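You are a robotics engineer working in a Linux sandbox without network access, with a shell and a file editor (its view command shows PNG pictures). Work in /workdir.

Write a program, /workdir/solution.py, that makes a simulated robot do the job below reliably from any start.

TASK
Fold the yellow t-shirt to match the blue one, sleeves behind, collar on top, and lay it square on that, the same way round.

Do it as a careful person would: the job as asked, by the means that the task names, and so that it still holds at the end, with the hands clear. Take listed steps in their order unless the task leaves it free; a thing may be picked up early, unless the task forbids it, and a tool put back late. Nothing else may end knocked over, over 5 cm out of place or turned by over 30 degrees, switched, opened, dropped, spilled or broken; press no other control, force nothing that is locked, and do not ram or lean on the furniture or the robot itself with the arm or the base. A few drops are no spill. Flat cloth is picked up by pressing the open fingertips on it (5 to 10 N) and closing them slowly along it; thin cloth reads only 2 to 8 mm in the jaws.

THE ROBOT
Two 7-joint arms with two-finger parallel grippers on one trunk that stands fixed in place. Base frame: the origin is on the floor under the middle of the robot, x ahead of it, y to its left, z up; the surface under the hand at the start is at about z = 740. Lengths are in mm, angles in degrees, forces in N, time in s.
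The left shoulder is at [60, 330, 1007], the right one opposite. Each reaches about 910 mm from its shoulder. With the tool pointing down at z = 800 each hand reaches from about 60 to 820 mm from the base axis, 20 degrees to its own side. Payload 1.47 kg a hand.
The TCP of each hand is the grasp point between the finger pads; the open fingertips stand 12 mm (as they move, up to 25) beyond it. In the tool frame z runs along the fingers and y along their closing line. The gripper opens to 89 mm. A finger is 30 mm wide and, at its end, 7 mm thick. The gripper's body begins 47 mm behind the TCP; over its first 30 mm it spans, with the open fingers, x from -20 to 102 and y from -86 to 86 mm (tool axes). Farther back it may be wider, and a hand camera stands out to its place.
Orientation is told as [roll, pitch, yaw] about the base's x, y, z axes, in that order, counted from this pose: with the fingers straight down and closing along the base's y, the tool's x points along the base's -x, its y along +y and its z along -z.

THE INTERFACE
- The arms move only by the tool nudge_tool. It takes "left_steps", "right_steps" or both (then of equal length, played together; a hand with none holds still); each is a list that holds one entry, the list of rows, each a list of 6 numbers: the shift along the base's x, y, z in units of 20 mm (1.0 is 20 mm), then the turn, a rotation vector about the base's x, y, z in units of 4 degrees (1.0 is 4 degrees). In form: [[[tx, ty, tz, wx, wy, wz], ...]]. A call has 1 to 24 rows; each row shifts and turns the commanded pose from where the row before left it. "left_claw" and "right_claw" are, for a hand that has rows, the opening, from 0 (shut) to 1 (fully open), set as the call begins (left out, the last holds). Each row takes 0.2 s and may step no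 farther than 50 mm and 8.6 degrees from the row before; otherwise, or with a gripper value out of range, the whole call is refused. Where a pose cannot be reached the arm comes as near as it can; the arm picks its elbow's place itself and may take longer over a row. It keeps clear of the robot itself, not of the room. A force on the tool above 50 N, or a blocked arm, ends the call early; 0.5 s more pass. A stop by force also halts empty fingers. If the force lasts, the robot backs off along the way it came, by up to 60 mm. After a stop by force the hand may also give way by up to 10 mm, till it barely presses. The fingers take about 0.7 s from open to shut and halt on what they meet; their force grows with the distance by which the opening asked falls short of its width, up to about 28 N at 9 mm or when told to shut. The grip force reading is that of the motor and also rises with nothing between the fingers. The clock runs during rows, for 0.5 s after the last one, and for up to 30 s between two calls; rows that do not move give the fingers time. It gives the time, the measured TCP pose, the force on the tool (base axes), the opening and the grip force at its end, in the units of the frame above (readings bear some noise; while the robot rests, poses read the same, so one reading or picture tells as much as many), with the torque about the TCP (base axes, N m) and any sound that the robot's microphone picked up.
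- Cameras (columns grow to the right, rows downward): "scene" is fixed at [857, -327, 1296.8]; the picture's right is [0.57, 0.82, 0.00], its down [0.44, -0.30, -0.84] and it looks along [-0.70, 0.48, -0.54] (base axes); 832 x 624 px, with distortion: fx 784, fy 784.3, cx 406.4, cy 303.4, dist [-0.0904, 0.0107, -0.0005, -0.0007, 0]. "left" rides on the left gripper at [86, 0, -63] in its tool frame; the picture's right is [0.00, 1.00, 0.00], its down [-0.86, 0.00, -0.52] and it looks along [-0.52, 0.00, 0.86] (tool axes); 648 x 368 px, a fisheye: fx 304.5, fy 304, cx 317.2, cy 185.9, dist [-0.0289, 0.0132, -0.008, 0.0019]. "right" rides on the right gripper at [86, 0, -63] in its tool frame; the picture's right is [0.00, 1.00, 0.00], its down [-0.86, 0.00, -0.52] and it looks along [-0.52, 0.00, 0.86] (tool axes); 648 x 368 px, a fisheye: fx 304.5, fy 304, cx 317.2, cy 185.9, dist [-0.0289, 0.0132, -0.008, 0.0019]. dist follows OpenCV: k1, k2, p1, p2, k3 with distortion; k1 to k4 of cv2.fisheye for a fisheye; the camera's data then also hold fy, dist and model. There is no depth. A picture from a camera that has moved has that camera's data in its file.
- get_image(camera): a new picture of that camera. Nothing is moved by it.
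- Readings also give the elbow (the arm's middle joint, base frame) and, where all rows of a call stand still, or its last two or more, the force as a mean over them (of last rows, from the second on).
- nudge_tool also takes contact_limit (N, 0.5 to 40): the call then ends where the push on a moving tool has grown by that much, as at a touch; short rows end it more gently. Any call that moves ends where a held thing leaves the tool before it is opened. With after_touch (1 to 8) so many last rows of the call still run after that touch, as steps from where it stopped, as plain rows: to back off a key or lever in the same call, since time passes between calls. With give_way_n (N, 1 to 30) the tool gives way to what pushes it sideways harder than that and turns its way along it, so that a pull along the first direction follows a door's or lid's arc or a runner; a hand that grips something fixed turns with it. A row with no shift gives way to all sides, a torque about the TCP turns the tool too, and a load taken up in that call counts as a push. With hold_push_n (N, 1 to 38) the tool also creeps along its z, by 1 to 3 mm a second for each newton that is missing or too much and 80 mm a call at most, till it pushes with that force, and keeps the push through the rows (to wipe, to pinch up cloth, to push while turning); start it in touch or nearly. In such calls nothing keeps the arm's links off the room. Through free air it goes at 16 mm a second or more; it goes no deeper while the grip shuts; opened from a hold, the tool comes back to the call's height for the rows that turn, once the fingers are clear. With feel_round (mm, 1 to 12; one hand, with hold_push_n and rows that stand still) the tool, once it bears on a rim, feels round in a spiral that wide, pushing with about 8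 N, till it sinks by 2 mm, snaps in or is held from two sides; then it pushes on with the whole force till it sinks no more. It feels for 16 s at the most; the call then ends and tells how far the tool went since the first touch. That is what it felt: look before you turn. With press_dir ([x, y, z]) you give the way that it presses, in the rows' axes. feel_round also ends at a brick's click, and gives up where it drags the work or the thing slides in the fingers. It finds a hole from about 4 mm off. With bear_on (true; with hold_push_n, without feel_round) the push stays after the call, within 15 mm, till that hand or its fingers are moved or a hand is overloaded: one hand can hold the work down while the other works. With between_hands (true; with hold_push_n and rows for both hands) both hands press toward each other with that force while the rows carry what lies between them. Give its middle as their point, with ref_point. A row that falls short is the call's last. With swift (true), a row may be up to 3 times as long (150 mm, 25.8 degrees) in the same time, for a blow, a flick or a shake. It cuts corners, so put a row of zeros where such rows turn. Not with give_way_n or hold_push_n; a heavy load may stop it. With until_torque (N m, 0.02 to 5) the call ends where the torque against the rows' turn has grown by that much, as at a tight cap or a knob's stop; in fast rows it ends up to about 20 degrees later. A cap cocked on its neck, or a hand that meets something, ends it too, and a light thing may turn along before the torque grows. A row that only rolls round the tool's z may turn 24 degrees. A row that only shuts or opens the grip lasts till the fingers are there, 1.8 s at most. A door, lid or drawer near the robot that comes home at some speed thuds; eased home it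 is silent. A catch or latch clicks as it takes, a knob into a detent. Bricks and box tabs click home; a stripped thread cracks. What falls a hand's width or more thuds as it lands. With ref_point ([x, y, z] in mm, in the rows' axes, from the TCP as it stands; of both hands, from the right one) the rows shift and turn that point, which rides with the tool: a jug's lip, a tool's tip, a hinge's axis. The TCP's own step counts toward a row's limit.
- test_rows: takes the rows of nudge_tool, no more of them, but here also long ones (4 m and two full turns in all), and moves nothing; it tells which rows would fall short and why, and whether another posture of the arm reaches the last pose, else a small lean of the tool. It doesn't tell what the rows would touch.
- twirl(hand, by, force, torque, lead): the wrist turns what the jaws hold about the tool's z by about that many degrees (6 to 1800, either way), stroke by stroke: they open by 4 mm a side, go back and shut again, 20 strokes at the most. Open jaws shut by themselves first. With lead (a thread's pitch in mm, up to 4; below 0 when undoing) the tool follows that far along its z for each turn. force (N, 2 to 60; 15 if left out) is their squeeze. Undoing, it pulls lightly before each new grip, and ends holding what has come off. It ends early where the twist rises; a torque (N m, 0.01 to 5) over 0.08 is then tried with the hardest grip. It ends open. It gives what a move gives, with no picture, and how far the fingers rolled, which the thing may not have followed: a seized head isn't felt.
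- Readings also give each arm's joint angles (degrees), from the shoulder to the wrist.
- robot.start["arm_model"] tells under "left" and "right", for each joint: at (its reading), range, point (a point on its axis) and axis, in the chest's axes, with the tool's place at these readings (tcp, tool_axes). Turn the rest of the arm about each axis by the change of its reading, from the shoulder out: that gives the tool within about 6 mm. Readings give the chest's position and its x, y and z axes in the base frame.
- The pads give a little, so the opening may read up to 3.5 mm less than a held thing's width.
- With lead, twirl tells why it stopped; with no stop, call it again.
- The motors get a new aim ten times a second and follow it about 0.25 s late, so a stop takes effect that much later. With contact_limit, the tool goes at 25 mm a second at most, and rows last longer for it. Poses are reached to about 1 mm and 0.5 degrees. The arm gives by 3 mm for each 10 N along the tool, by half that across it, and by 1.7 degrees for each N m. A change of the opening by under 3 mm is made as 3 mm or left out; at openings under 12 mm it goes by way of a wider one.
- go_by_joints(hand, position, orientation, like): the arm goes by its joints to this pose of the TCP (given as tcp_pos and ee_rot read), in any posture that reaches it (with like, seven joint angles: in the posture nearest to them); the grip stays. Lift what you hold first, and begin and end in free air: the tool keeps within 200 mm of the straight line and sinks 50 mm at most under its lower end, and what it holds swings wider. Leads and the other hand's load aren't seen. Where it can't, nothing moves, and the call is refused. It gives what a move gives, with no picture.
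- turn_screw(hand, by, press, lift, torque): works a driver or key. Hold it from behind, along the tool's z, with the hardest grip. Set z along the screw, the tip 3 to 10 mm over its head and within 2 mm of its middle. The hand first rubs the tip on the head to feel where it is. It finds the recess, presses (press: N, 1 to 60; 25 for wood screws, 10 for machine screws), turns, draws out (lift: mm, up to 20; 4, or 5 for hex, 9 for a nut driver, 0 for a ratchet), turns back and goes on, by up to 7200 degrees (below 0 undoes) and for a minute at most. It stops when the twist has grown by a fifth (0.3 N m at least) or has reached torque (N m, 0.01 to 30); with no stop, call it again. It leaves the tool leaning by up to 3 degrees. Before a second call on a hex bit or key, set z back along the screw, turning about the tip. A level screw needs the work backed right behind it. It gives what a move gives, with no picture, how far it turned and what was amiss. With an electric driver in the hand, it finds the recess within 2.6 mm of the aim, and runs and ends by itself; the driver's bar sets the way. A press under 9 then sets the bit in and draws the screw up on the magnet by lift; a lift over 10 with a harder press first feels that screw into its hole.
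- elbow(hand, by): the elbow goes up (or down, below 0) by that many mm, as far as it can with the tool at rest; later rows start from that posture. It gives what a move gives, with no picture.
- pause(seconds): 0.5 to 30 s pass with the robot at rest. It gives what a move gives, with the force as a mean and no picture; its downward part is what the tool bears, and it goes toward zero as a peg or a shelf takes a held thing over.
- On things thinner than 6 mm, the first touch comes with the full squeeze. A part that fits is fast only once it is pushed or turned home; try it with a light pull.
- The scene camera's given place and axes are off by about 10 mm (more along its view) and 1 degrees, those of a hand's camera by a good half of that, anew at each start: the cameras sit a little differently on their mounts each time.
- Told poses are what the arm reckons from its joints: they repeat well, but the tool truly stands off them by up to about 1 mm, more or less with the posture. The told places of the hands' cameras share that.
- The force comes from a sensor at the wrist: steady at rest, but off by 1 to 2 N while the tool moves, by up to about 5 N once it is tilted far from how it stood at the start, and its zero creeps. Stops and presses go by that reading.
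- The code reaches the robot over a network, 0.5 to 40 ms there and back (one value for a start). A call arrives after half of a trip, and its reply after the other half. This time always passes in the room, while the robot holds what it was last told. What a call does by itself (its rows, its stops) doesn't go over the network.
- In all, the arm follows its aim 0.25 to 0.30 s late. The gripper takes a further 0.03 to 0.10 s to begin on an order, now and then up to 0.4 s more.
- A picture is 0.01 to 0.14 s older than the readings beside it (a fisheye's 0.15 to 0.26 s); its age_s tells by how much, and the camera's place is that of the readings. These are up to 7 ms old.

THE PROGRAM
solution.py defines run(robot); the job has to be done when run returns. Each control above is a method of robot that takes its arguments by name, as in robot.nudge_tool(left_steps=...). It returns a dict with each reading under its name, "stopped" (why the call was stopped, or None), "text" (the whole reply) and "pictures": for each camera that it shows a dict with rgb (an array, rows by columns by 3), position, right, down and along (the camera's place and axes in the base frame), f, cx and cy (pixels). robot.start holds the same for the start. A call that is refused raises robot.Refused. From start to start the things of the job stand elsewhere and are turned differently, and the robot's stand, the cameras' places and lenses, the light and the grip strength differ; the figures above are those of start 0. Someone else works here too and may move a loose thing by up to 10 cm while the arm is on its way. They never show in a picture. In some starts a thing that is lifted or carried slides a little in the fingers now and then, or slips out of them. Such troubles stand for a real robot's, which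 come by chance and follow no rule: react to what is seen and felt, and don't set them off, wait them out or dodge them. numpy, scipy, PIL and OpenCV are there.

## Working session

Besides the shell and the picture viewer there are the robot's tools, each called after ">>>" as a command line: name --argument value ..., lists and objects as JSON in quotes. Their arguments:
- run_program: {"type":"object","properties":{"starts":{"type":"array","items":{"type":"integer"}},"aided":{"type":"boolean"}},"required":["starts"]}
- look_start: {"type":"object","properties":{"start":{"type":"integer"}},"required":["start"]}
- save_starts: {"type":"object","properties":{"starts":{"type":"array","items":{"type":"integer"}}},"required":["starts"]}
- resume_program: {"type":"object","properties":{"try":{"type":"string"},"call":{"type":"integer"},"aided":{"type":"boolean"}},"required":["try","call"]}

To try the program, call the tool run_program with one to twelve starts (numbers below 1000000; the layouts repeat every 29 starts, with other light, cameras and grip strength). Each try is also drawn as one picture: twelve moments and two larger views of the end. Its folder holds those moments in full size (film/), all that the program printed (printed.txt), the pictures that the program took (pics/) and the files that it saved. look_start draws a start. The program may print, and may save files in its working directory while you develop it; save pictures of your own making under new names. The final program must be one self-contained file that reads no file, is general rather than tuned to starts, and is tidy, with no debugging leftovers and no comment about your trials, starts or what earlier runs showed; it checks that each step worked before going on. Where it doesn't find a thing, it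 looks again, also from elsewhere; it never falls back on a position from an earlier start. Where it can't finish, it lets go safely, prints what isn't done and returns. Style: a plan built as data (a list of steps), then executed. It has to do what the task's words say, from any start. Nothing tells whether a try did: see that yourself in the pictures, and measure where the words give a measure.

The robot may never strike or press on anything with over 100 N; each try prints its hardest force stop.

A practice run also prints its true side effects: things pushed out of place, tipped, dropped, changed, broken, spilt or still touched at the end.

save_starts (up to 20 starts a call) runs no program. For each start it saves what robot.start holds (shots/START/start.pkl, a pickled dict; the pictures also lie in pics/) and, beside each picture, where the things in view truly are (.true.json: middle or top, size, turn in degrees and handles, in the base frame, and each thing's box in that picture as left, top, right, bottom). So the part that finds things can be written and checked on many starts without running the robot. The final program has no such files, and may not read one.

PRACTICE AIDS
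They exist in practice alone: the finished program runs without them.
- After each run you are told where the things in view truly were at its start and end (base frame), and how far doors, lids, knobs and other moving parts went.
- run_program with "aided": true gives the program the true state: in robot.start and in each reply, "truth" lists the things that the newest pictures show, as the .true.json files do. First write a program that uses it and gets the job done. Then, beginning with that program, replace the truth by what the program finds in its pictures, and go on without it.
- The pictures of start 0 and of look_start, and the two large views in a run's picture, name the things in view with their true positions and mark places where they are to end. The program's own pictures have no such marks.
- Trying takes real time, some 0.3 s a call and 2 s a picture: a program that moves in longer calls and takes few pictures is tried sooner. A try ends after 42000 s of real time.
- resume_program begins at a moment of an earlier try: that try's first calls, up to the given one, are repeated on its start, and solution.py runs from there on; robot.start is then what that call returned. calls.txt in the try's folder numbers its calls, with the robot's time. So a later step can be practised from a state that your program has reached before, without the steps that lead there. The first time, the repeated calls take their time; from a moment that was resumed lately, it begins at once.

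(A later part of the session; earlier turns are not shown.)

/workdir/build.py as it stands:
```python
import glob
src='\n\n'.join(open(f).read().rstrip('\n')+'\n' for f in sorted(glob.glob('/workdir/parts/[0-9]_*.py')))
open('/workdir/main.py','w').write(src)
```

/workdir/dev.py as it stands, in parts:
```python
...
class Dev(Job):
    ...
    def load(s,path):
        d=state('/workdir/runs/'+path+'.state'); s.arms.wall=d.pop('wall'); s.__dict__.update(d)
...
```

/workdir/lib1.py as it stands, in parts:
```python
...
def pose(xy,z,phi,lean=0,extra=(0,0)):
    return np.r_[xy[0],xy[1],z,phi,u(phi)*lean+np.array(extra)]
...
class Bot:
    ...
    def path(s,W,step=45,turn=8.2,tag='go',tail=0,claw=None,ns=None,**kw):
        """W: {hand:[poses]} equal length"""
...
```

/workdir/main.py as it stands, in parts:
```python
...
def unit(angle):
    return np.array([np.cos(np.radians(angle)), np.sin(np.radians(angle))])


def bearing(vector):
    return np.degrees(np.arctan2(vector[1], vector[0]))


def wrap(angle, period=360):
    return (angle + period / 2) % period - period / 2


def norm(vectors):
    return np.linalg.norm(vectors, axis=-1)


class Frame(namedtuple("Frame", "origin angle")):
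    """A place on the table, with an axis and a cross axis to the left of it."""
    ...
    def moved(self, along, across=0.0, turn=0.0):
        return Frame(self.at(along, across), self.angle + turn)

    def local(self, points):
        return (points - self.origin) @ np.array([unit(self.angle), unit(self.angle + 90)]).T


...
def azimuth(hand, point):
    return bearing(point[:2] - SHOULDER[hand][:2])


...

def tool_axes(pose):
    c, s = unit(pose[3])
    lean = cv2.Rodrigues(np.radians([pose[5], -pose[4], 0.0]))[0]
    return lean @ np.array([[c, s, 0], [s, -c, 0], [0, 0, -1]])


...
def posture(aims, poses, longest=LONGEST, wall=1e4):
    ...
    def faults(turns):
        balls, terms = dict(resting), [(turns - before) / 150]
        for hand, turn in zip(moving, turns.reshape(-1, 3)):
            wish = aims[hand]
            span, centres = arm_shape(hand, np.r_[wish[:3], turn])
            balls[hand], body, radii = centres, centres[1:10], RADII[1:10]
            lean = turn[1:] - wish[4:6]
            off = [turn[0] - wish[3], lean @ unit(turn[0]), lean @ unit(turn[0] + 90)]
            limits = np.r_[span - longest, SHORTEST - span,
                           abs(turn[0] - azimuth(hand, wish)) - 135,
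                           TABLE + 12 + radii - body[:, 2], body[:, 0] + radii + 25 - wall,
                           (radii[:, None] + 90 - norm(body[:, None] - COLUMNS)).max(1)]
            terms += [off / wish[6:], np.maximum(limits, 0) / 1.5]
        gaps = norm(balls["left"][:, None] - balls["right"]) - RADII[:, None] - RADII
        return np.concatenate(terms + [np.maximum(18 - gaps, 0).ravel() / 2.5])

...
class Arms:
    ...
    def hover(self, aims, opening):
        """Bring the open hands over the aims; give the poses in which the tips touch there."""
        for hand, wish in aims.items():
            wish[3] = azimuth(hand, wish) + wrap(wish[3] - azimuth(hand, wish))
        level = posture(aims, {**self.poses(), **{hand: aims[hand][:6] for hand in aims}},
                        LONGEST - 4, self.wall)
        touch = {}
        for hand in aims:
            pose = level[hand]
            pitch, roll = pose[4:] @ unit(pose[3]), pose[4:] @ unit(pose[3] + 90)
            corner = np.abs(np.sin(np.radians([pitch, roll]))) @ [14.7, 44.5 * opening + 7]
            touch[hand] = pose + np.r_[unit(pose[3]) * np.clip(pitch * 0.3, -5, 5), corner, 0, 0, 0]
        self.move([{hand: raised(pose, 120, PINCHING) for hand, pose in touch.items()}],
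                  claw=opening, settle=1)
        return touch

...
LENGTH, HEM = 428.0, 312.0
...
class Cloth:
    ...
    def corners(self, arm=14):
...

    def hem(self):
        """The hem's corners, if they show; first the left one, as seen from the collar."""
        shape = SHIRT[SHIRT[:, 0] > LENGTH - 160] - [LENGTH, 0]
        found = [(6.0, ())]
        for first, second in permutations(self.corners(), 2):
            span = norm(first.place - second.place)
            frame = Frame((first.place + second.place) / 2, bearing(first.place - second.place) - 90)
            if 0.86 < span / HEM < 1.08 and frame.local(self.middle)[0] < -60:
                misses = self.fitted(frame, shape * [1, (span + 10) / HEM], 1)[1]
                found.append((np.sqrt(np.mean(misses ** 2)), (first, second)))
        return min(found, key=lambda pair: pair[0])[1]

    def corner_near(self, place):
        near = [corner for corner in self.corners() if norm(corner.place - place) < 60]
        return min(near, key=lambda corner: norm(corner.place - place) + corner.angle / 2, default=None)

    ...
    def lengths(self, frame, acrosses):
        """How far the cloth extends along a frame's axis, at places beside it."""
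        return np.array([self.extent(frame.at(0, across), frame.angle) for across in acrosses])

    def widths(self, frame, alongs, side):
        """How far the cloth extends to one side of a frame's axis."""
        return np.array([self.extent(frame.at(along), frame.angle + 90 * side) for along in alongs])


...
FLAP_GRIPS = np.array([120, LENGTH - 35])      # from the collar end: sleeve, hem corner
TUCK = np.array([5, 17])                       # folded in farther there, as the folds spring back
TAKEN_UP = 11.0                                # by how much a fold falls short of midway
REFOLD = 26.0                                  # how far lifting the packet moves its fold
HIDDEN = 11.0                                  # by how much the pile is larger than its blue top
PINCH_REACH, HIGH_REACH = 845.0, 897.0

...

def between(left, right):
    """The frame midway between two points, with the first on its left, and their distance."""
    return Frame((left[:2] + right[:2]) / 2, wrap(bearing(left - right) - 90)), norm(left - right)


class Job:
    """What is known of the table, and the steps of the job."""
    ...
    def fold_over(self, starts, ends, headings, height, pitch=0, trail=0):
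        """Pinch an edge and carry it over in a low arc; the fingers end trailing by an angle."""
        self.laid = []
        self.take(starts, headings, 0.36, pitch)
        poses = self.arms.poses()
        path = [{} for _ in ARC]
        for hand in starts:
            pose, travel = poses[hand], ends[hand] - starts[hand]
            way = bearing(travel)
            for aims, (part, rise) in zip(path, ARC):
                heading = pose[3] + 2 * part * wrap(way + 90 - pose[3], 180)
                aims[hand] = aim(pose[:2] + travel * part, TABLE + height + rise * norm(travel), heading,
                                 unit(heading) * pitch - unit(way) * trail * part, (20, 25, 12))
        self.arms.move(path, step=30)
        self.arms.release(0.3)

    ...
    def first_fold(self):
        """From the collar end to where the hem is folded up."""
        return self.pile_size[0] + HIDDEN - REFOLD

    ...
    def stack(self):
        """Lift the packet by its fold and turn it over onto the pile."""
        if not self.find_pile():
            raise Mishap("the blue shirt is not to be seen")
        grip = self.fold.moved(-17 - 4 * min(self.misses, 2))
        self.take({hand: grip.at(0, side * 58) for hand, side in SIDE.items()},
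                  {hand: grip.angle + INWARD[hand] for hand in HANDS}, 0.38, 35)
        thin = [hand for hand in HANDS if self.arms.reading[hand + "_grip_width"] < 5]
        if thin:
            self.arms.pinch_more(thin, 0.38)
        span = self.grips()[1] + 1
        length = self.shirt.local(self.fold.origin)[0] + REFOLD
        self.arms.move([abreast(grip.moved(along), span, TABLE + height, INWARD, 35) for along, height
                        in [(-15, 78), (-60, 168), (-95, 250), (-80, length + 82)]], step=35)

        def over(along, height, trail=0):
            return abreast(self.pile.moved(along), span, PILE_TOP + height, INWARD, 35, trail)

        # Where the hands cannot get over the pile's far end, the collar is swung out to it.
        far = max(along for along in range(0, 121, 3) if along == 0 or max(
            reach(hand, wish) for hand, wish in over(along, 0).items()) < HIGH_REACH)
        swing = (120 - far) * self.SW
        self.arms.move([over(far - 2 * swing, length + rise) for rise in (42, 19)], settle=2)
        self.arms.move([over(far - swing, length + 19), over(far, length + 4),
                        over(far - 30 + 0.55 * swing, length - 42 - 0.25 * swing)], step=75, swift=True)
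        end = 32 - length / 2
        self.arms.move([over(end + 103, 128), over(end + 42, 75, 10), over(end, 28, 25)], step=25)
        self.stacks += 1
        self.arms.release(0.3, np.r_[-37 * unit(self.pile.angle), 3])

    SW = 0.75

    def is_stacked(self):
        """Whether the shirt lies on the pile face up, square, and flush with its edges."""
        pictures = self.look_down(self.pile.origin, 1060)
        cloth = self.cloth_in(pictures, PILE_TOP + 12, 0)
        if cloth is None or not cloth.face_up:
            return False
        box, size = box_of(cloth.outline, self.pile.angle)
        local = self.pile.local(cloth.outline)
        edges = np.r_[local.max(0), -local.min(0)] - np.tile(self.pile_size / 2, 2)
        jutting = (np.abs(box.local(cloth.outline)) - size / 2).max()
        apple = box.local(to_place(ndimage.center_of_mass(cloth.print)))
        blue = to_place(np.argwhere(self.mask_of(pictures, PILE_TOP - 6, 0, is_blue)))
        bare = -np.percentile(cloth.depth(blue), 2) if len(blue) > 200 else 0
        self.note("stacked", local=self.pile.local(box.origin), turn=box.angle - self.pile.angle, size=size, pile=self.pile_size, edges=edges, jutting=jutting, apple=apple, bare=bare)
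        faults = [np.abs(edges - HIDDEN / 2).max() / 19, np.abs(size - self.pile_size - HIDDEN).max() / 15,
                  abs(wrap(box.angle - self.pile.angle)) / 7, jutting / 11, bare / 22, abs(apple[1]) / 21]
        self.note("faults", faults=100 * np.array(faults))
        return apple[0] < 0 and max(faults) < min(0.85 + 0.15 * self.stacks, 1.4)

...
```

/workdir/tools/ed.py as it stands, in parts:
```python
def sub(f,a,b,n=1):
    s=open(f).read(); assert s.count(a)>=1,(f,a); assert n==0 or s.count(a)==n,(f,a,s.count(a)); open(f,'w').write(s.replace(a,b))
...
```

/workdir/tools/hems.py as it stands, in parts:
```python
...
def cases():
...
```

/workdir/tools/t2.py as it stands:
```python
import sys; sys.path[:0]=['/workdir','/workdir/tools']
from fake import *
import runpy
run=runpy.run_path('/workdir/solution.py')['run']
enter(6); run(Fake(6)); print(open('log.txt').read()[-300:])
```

```bash
cd /workdir && cat > /tmp/h2.py <<'EOF'
import sys; sys.path[:0]=['/workdir','/workdir/tools']
from hems import *
rows=[]
for name,c,H,op in cases():
    L=c.outline; C=c.corners()
    for a,b in permutations(C,2):
        span=norm(a.place-b.place); f=Frame((a.place+b.place)/2,bearing(a.place-b.place)-90)
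        if .8<span/HEM<1.1 and f.local(c.middle)[0]<-60:
            true=max(norm(H-a.place).min(),norm(H-b.place).min())
            al=np.arange(-135,-20,10.); ac=np.linspace(-1,1,15)*(span/2-30)
            e=c.lengths(f.moved(-60),ac)-60
            W=[c.widths(f,al,s) for s in(1,-1)]
            res=lambda x,y: np.abs(y-np.polyval(np.polyfit(x,y,1),x)).max()
            sl=[np.polyfit(al,w,1) for w in W]
            rows.append((name,op,true,span,np.abs(e).max(),res(ac,e),res(al,W[0]),res(al,W[1]),sl[0][0],sl[1][0],sl[0][1]-span/2,sl[1][1]-span/2,a.angle,b.angle))
pickle.dump(rows,open('/tmp/rows.pkl','wb'))
EOF
python3 /tmp/h2.py; cat > /tmp/h3.py <<'EOF'
import pickle,numpy as np
R=pickle.load(open('/tmp/rows.pkl','rb')); N=np.array([r[0] for r in R]); X=np.array([r[1:] for r in R])
op,true,span,emax,eres,r0,r1,s0,s1,w0,w1,a0,a1=X.T
T=true<28; F=true>60
for n,v in dict(span=span,emax=emax,eres=eres,r=np.maximum(r0,r1),s=np.maximum(abs(s0),abs(s1))*100,taper=(s0+s1)*100,w=np.maximum(abs(w0),abs(w1)),full=span+w0+w1).items(): print(n,np.percentile(v[T],[2,10,50,90,98]).round(),np.percentile(v[F],[2,10,50,90]).round())
score=np.max([emax/22,eres/12,np.maximum(r0,r1)/7,np.maximum(abs(s0),abs(s1))/.35,abs(s0+s1)/.35,np.maximum(abs(w0),abs(w1))/28,abs(span+w0+w1-305)/30],axis=0)
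for th in(.8,1,1.2,1.4):
    tp=fp=fn=0; L=[];M=[]
    for n in set(N):
        i=np.flatnonzero(N==n); k=i[score[i].argmin()]
        if score[k]<th and true[k]<45: tp+=1
        elif score[k]<th: fp+=1; L.append((n[-10:],op[k]))
        elif T[i].any(): fn+=1; M.append((n[-10:],op[k]))
    print(th,tp,fp,fn,*(L if th==1.2 else []),'|',*(M if th==1.2 else []))
EOF
python3 /tmp/h3.py | sed 's/np.float64//g;s/np.str_//g'
```

```text
span [258. 273. 299. 307. 311.] [251. 262. 301. 336.]
emax [ 4.  6. 11. 25. 33.] [ 9. 16. 43. 99.]
eres [ 1.  2.  3.  7. 10.] [ 2.  4. 17. 43.]
r [ 1.  1.  3. 16. 19.] [ 2.  2. 12. 31.]
s [ 2.  3.  8. 34. 47.] [ 7. 18. 42. 82.]
taper [-42. -28.  -4.   7.  48.] [-136. -105.  -27.   65.]
w [ 3.  5. 10. 26. 31.] [ 4.  9. 32. 80.]
full [278. 294. 309. 316. 320.] [242. 258. 331. 379.]
0.8 57 0 46 |
1 66 0 38 |
1.2 83 2 23 ('start22/04', (0.62)) ('start62/13', (0.74)) | ('start32/05', (0.89)) ('start17/04', (0.63)) ('start47/04', (0.6)) ('_start4/04', (0.61)) ('start60/04', (0.61)) ('start47/21', (0.7)) ('start32/04', (0.62)) ('_start0/05', (0.92)) ('_start2/04', (0.62)) ('start11/04', (0.63)) ('start24/04', (0.64)) ('start65/05', (0.62)) ('start62/04', (0.61)) ('start65/10', (0.6)) ('start82/06', (0.61)) ('_start9/04', (0.61)) ('start61/06', (0.63)) ('start18/04', (0.59)) ('start18/04', (0.59)) ('start76/06', (0.61)) ('start53/04', (0.6)) ('_start0/04', (0.64)) ('start60/15', (0.37))
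1.4 87 7 16 |
```

```bash
cd /workdir && cat tools/ed.py && cat > /tmp/e1.py <<'EOF'
import sys; sys.path.insert(0,'/workdir/tools')
from ed import *
sub(M,'''            lean = turn[1:] - wish[4:6]
            off = [turn[0] - wish[3], lean @ unit(turn[0]), lean @ unit(turn[0] + 90)]
''','''            off = np.r_[turn[0] - wish[3], pitch_and_roll(turn) - pitch_and_roll(wish[3:6])]
''')
sub(M,'''def tool_axes(pose):''','''def pitch_and_roll(turn):
    return Frame(0, turn[0]).local(turn[1:])


def tool_axes(pose):''')
sub(M,'''pitch, roll = pose[4:] @ unit(pose[3]), pose[4:] @ unit(pose[3] + 90)''','''pitch, roll = pitch_and_roll(pose[3:])''')
sub(J,'''def between(left, right):
    """The frame midway between two points, with the first on its left, and their distance."""
    return Frame((left[:2] + right[:2]) / 2, wrap(bearing(left - right) - 90)), norm(left - right)


''','')
s=open(H).read()+'''

def between(left, right):
    """The frame midway between two points, with the first on its left, and their distance."""
    return Frame((left[:2] + right[:2]) / 2, wrap(bearing(left - right) - 90)), norm(left - right)
'''; open(H,'w').write(s)
s=open(V).read(); a=s.index('    def hem(self):'); b=s.index('    def corner_near')
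s=s[:a]+'''    def unlike_hem(self, corners):
        """Under 1 for a straight edge of the hem's length, with straight sides about square to it."""
        frame, span = between(*(corner.place for corner in corners))
        if not 0.8 < span / HEM < 1.1 or frame.local(self.middle)[0] > -60:
            return np.inf
        bow = self.lengths(frame.moved(-60), np.linspace(30 - span / 2, span / 2 - 30, 15)) - 60
        alongs = np.arange(-135, -20, 10)
        widths = np.transpose([self.widths(frame, alongs, side) for side in (1, -1)])
        slopes, ends = np.polyfit(alongs, widths, 1)
        kinks = widths - ends - np.outer(alongs, slopes)
        return np.abs(np.r_[bow / 26, kinks.ravel() / 8.5, slopes / 0.42, slopes.sum() / 0.42,
                            (ends - span / 2) / 33, (ends.sum() + 7 - HEM) / 36]).max()

    def hem(self):
        """The hem's corners, if they show; first the left one, as seen from the collar."""
        corners = min(permutations(self.corners(), 2), key=self.unlike_hem)
        return corners if self.unlike_hem(corners) < 1 else ()

'''+s[b:]; open(V,'w').write(s)
sub(J,'''                heading = pose[3] + 2 * part * wrap(way + 90 - pose[3], 180)
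''','''                heading = pose[3] + (mirrored - pose[3]) * part
''')
sub(J,'''            way = bearing(travel)
''','''            way, outward = bearing(travel), azimuth(hand, ends[hand])
            mirrored = np.clip(pose[3] + 2 * wrap(way + 90 - pose[3], 180), outward - 130, outward + 130)
''')
sub(J,'TUCK = np.array([5, 17]) ','TUCK = np.array([1, 13]) ')
sub(J,'''REFOLD = 26.0                                  # how far lifting the packet moves its fold
HIDDEN = 11.0                                  # by how much the pile is larger than its blue top
''','''REFOLD = 17.0                                  # how far lifting the packet moves its fold
OVERSIZE = np.array([20, 14])                  # of a matching shirt's outline over the pile's blue top
TOUCHDOWN = 132                                # from the pile's middle to where the collar is to land
''')
sub(J,'self.pile_size[0] + HIDDEN - REFOLD','self.pile_size[0] + OVERSIZE[0] - REFOLD')
sub(J,'length = self.shirt.local(self.fold.origin)[0] + REFOLD','length = self.shirt.local(self.fold.origin)[0] + REFOLD + 9')
sub(J,'for along in range(0, 121, 3) if','for along in range(0, TOUCHDOWN + 1, 3) if')
sub(J,'swing = (120 - far) * self.SW','swing = 0.75 * (TOUCHDOWN - far)')
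sub(J,'    SW = 0.75\n\n','')
sub(J,'end = 32 - length / 2','end = 43 - length / 2')
sub(J,'''        faults = [np.abs(edges - HIDDEN / 2).max() / 19, np.abs(size - self.pile_size - HIDDEN).max() / 15,
''','''        faults = [np.abs(edges - np.tile(OVERSIZE / 2, 2)).max() / 16,
                  np.abs((size - self.pile_size - OVERSIZE) / [14, 18]).max(),
''')
EOF
python3 /tmp/e1.py && python3 build.py && cat > /tmp/h4.py <<'EOF'
import sys; sys.path[:0]=['/workdir','/workdir/tools']
from hems import *
n=[0,0,0]
for name,c,H,op in cases():
    h=c.hem()
    if h: n[int(max(norm(H-k.place).min() for k in h)>45)]+=1
print(n)
EOF
python3 /tmp/h4.py; python3 tools/t1.py 18 4 6 17 2 24; grep -h "fold_hem/fold_over/\(move\|take/pinch/press\)" /tmp/fake/x_start{4,17,2}/log.txt | cut -c1-170
```

```text
def sub(f,a,b,n=1):
    s=open(f).read(); assert s.count(a)>=1,(f,a); assert n==0 or s.count(a)==n,(f,a,s.count(a)); open(f,'w').write(s.replace(a,b))
M='/workdir/parts/1_motion.py'; V='/workdir/parts/2_vision.py'; J='/workdir/parts/3_job.py'; P='/workdir/parts/4_plan.py'; H='/workdir/parts/0_head.py'
[81, 5, 0]
18 table 283 pile [ 615. -327.] -26 work Frame(origin=array([323.,   0.]), angle=0) 9
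False
18
4 table 349 pile [566.  18.] -28 work Frame(origin=array([359., 420.]), angle=-25) 9
False
19
6 table 349 pile [ 634. -193.] 28 work Frame(origin=array([359., 120.]), angle=0) 9
False
18
17 table 284 pile [458.  22.] 17 work Frame(origin=array([309.5, 420. ]), angle=-20) 9
False
19
2 table 349 pile [ 580. -103.] 0 work Frame(origin=array([359., 240.]), angle=-10) 9
False
18
24 table 283 pile [ 542. -419.] -10 work Frame(origin=array([323.,   0.]), angle=0) 9
False
17
#167 [  17 347.9] fold_hem/fold_over/take/pinch/press_and_close | 759 286 749 -87 1 -36 F7 w32.0 J-27,15,0,0 | 718 200 749 50 26 32 F7 w32.0 J-27,15,0,0 
#168 [  17 348.9] fold_hem/fold_over/take/pinch/press_and_close | 759 286 749 -87 1 -36 F7 w3.0 J-27,15,0,0 | 718 200 749 50 26 32 F7 w3.0 J-27,15,0,0 
#169 [  17 353.3] fold_hem/fold_over/move | 397 453 765 -109 -13 -37 F0 w3.0 J-27,15,0,0 | 356 367 765 80 7 39 F0 w3.0 J-27,15,0,0 
#173 [  17 361.1] fold_hem/fold_over/take/pinch/press_and_close | 719 321 749 -95 -4 -39 F7 w32.0 J-27,15,0,0 | 687 233 749 55 22 33 F7 w32.0 J-27,15,0,0 
#174 [  17 362.1] fold_hem/fold_over/take/pinch/press_and_close | 719 321 749 -95 -4 -39 F7 w3.0 J-27,15,0,0 | 687 233 749 55 22 33 F7 w3.0 J-27,15,0,0 
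#175 [  17 366.5] fold_hem/fold_over/move | 344 457 765 -105 -10 -38 F0 w3.0 J-27,15,0,0 | 312 368 765 85 4 40 F0 w3.0 J-27,15,0,0 
#153 [  16 306.7] fold_hem/fold_over/take/pinch/press_and_close | 780 214 749 -82 5 -36 F7 w32.0 J-27,15,0,0 | 763 121 750 62 20 38 F7 w32.0 J-27,15,0,0 
#154 [  16 307.7] fold_hem/fold_over/take/pinch/press_and_close | 780 214 749 -82 5 -36 F7 w3.0 J-27,15,0,0 | 763 121 750 62 20 38 F7 w3.0 J-27,15,0,0 
#155 [  16 312.1] fold_hem/fold_over/move | 383 283 765 -118 -18 -35 F0 w3.0 J-27,15,0,0 | 367 190 765 98 -5 39 F0 w3.0 J-27,15,0,0 
```

```bash
cd /workdir && python3 - <<'EOF'
import sys; sys.path.insert(0,'/workdir/tools')
from ed import *
sub(V,'''        corners = min(permutations(self.corners(), 2), key=self.unlike_hem)
        return corners if self.unlike_hem(corners) < 1 else ()
''','''        likely = [two for two in permutations(self.corners(), 2) if self.unlike_hem(two) < 1]
        return min(likely, key=self.unlike_hem, default=())
''')
EOF
python3 tools/mk.py dev 2 && python3 tools/t2.py | tail -2 && python3 tools/mk.py dev 10
```

```text
== saved s0_1 after call 78
```

>>> run_program --starts '[91,104,89,105,111,95]' --aided true

```text
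start 91: the program ran to its end; ended at 431 s after 199 calls; force stops 0; side effects: none; picture: runs/026_start91/film.png
truly, at the start (base frame, mm): yellow t-shirt middle [552.0, 238.0, 766.0], its own corners (two of the hem, then the upper outer ends) [[569.0, 228.0, 741.0], [542.0, 290.0, 741.0], [525.0, 329.0, 745.0], [608.0, 156.0, 741.0]], the middle of its top edge [566.0, 351.0, 741.0], 24% lying open; folded blue t-shirt middle [570.0, 16.0, 771.0], turned -118.0 degrees; folded green t-shirt middle [579.0, 19.0, 750.0], turned -121.0 degrees
truly, at the end (base frame, mm): yellow t-shirt middle [574.0, 14.0, 795.0], its own corners (two of the hem, then the upper outer ends) [[662.0, 93.0, 758.0], [606.0, -63.0, 786.0], [618.0, -51.0, 783.0], [596.0, 30.0, 795.0]], the middle of its top edge [680.0, -38.0, 761.0], 30% lying open; folded blue t-shirt middle [570.0, 16.0, 771.0], turned -118.0 degrees; folded green t-shirt middle [579.0, 19.0, 750.0], turned -121.0 degrees
0 -> 0; 0 -> 0; 0 -> 1; 1 -> 2; 2 -> 3; 3 -> 4; 4 -> 0;

start 104: the program crashed; ended at 301 s after 148 calls; force stops 0; side effects: none; picture: runs/026_start104/film.png
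truly, at the start (base frame, mm): yellow t-shirt middle [377.0, 361.0, 766.0], its own corners (two of the hem, then the upper outer ends) [[393.0, 352.0, 741.0], [368.0, 414.0, 741.0], [351.0, 453.0, 745.0], [432.0, 279.0, 741.0]], the middle of its top edge [392.0, 475.0, 741.0], 24% lying open; folded blue t-shirt middle [461.0, 21.0, 771.0], turned -73.0 degrees; folded green t-shirt middle [470.0, 32.0, 750.0], turned -75.0 degrees
truly, at the end (base frame, mm): yellow t-shirt middle [473.0, 367.0, 749.0], its own corners (two of the hem, then the upper outer ends) [[682.0, 309.0, 765.0], [633.0, 250.0, 751.0], [371.0, 357.0, 758.0], [400.0, 409.0, 759.0]], the middle of its top edge [296.0, 439.0, 742.0], 48% lying open; folded blue t-shirt middle [461.0, 21.0, 771.0], turned -73.0 degrees; folded green t-shirt middle [470.0, 32.0, 750.0], turned -75.0 degrees
, in attempt
    step.action(job, *step.sides)
    ~~~~~~~~~~~^^^^^^^^^^^^^^^^^^
  File "solution.py", line 979, in fold_side
    self.fold_over(dict(zip(hands, starts)), dict(zip(hands, ends)), headings, 20, trail=35)
    ~~~~~~~~~~~~~~^^^^^^^^^^^^^^^^^^^^^^^^^^^^^^^^^^^^^^^^^^^^^^^^^^^^^^^^^^^^^^^^^^^^^^^^^^
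  File "solution.py", line 962, in fold_over
    self.arms.release(0.3)
    ~~~~~~~~~~~~~~~~~^^^^^
  File "solution.py", line 319, in release
    self.move([{hand: raised(pose, 0, FIRM) for hand, pose in clear.items()},
    ~~~~~~~~~^^^^^^^^^^^^^^^^^^^^^^^^^^^^^^^^^^^^^^^^^^^^^^^^^^^^^^^^^^^^^^^^
               {hand: raised(pose, 110) for hand, pose in clear.items()}],
               ^^^^^^^^^^^^^^^^^^^^^^^^^^^^^^^^^^^^^^^^^^^^^^^^^^^^^^^^^^^
              step=35 if way is None else 22)
              ^^^^^^^^^^^^^^^^^^^^^^^^^^^^^^^
  File "solution.py", line 254, in move
    raise Mishap("a place is out of reach")
<run_path>.Mishap: a place is out of reach

During handling of the above exception, another exception occurred:

Traceback (most recent call last):
  File "solution.py", line 1188, in run
    stacks=j.stacks; new=attempt(j,stage); j.say('STAGE',stage,'->',new); print(stage,'->',new,end='; ')
                         ~~~~~~~^^^^^^^^^
  File "solution.py", line 1108, in attempt
    job.let_go()
    ~~~~~~~~~~^^
  File "solution.py", line 803, in let_go
    self.arms.release(0.5)
    ~~~~~~~~~~~~~~~~~^^^^^
  File "solution.py", line 319, in release
    self.move([{hand: raised(pose, 0, FIRM) for hand, pose in clear.items()},
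    ~~~~~~~~~^^^^^^^^^^^^^^^^^^^^^^^^^^^^^^^^^^^^^^^^^^^^^^^^^^^^^^^^^^^^^^^^
  File "solution.py", line 249, in move
    ahead = self.play(self.plan(path, LONGEST - 8 * attempt), hands, step, settle, options)
  File "solution.py", line 238, in play
    raise Mishap(f"a move was stopped: {self.reading['stopped']}")
<run_path>.Mishap: a move was stopped: stopped in row 1 (left hand): the arm was blocked (arm near the other arm); the commanded pose is now the measured one

start 89: the program ran to its end; ended at 421 s after 200 calls; force stops 0; side effects: none; picture: runs/026_start89/film.png
truly, at the start (base frame, mm): yellow t-shirt middle [601.0, 139.0, 766.0], its own corners (two of the hem, then the upper outer ends) [[617.0, 128.0, 741.0], [598.0, 192.0, 741.0], [585.0, 232.0, 745.0], [647.0, 52.0, 741.0]], the middle of its top edge [629.0, 250.0, 741.0], 24% lying open; folded blue t-shirt middle [584.0, -102.0, 771.0], turned -90.0 degrees; folded green t-shirt middle [594.0, -100.0, 750.0], turned -93.0 degrees
truly, at the end (base frame, mm): yellow t-shirt middle [578.0, -103.0, 797.0], its own corners (two of the hem, then the upper outer ends) [[634.0, -15.0, 788.0], [647.0, -141.0, 787.0], [628.0, -151.0, 798.0], [598.0, -90.0, 794.0]], the middle of its top edge [704.0, -113.0, 772.0], 30% lying open; folded blue t-shirt middle [584.0, -102.0, 771.0], turned -90.0 degrees; folded green t-shirt middle [594.0, -100.0, 750.0], turned -93.0 degrees
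0 -> 0; 0 -> 0; 0 -> 1; 1 -> 2; 2 -> 3; 3 -> 4; 4 -> 5;

start 105: the program ran to its end; ended at 391 s after 198 calls; force stops 0; side effects: none; picture: runs/026_start105/film.png
truly, at the start (base frame, mm): yellow t-shirt middle [478.0, -27.0, 766.0], its own corners (two of the hem, then the upper outer ends) [[497.0, -29.0, 741.0], [450.0, 19.0, 741.0], [420.0, 48.0, 745.0], [560.0, -82.0, 741.0]], the middle of its top edge [449.0, 85.0, 741.0], 24% lying open; folded blue t-shirt middle [619.0, -328.0, 771.0], turned -116.0 degrees; folded green t-shirt middle [628.0, -324.0, 750.0], turned -118.0 degrees
truly, at the end (base frame, mm): yellow t-shirt middle [600.0, -322.0, 797.0], its own corners (two of the hem, then the upper outer ends) [[664.0, -306.0, 787.0], [620.0, -390.0, 788.0], [641.0, -368.0, 783.0], [656.0, -322.0, 784.0]], the middle of its top edge [715.0, -390.0, 788.0], 30% lying open; folded blue t-shirt middle [619.0, -328.0, 771.0], turned -116.0 degrees; folded green t-shirt middle [628.0, -324.0, 750.0], turned -118.0 degrees
0 -> 0; 0 -> 0; 0 -> 1; 1 -> 2; 2 -> 3; 3 -> 4; 4 -> 5;

start 111: the program ran to its end; ended at 393 s after 199 calls; force stops 0; side effects: none; picture: runs/026_start111/film.png
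truly, at the start (base frame, mm): yellow t-shirt middle [489.0, -6.0, 766.0], its own corners (two of the hem, then the upper outer ends) [[507.0, -12.0, 741.0], [470.0, 43.0, 741.0], [446.0, 78.0, 745.0], [559.0, -76.0, 741.0]], the middle of its top edge [482.0, 108.0, 741.0], 24% lying open; folded blue t-shirt middle [546.0, -421.0, 771.0], turned -100.0 degrees; folded green t-shirt middle [556.0, -424.0, 750.0], turned -102.0 degrees
truly, at the end (base frame, mm): yellow t-shirt middle [523.0, -422.0, 797.0], its own corners (two of the hem, then the upper outer ends) [[584.0, -408.0, 786.0], [535.0, -509.0, 793.0], [576.0, -453.0, 782.0], [565.0, -406.0, 798.0]], the middle of its top edge [653.0, -448.0, 788.0], 28% lying open; folded blue t-shirt middle [546.0, -421.0, 771.0], turned -100.0 degrees; folded green t-shirt middle [556.0, -424.0, 750.0], turned -102.0 degrees
0 -> 0; 0 -> 0; 0 -> 1; 1 -> 2; 2 -> 3; 3 -> 4; 4 -> 5;

start 95: the program ran to its end; ended at 377 s after 189 calls; force stops 0; side effects: none; picture: runs/026_start95/film.png
truly, at the start (base frame, mm): yellow t-shirt middle [493.0, -56.0, 766.0], its own corners (two of the hem, then the upper outer ends) [[510.0, -62.0, 741.0], [475.0, -5.0, 741.0], [453.0, 30.0, 745.0], [560.0, -128.0, 741.0]], the middle of its top edge [490.0, 59.0, 741.0], 24% lying open; folded blue t-shirt middle [494.0, -379.0, 771.0], turned -87.0 degrees; folded green t-shirt middle [506.0, -373.0, 750.0], turned -89.0 degrees
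truly, at the end (base frame, mm): yellow t-shirt middle [491.0, -386.0, 796.0], its own corners (two of the hem, then the upper outer ends) [[545.0, -337.0, 787.0], [560.0, -441.0, 784.0], [532.0, -410.0, 792.0], [548.0, -420.0, 798.0]], the middle of its top edge [616.0, -394.0, 770.0], 28% lying open; folded blue t-shirt middle [494.0, -379.0, 771.0], turned -87.0 degrees; folded green t-shirt middle [506.0, -373.0, 750.0], turned -89.0 degrees
0 -> 0; 0 -> 0; 0 -> 1; 1 -> 2; 2 -> 3; 3 -> 4; 4 -> 5;
```

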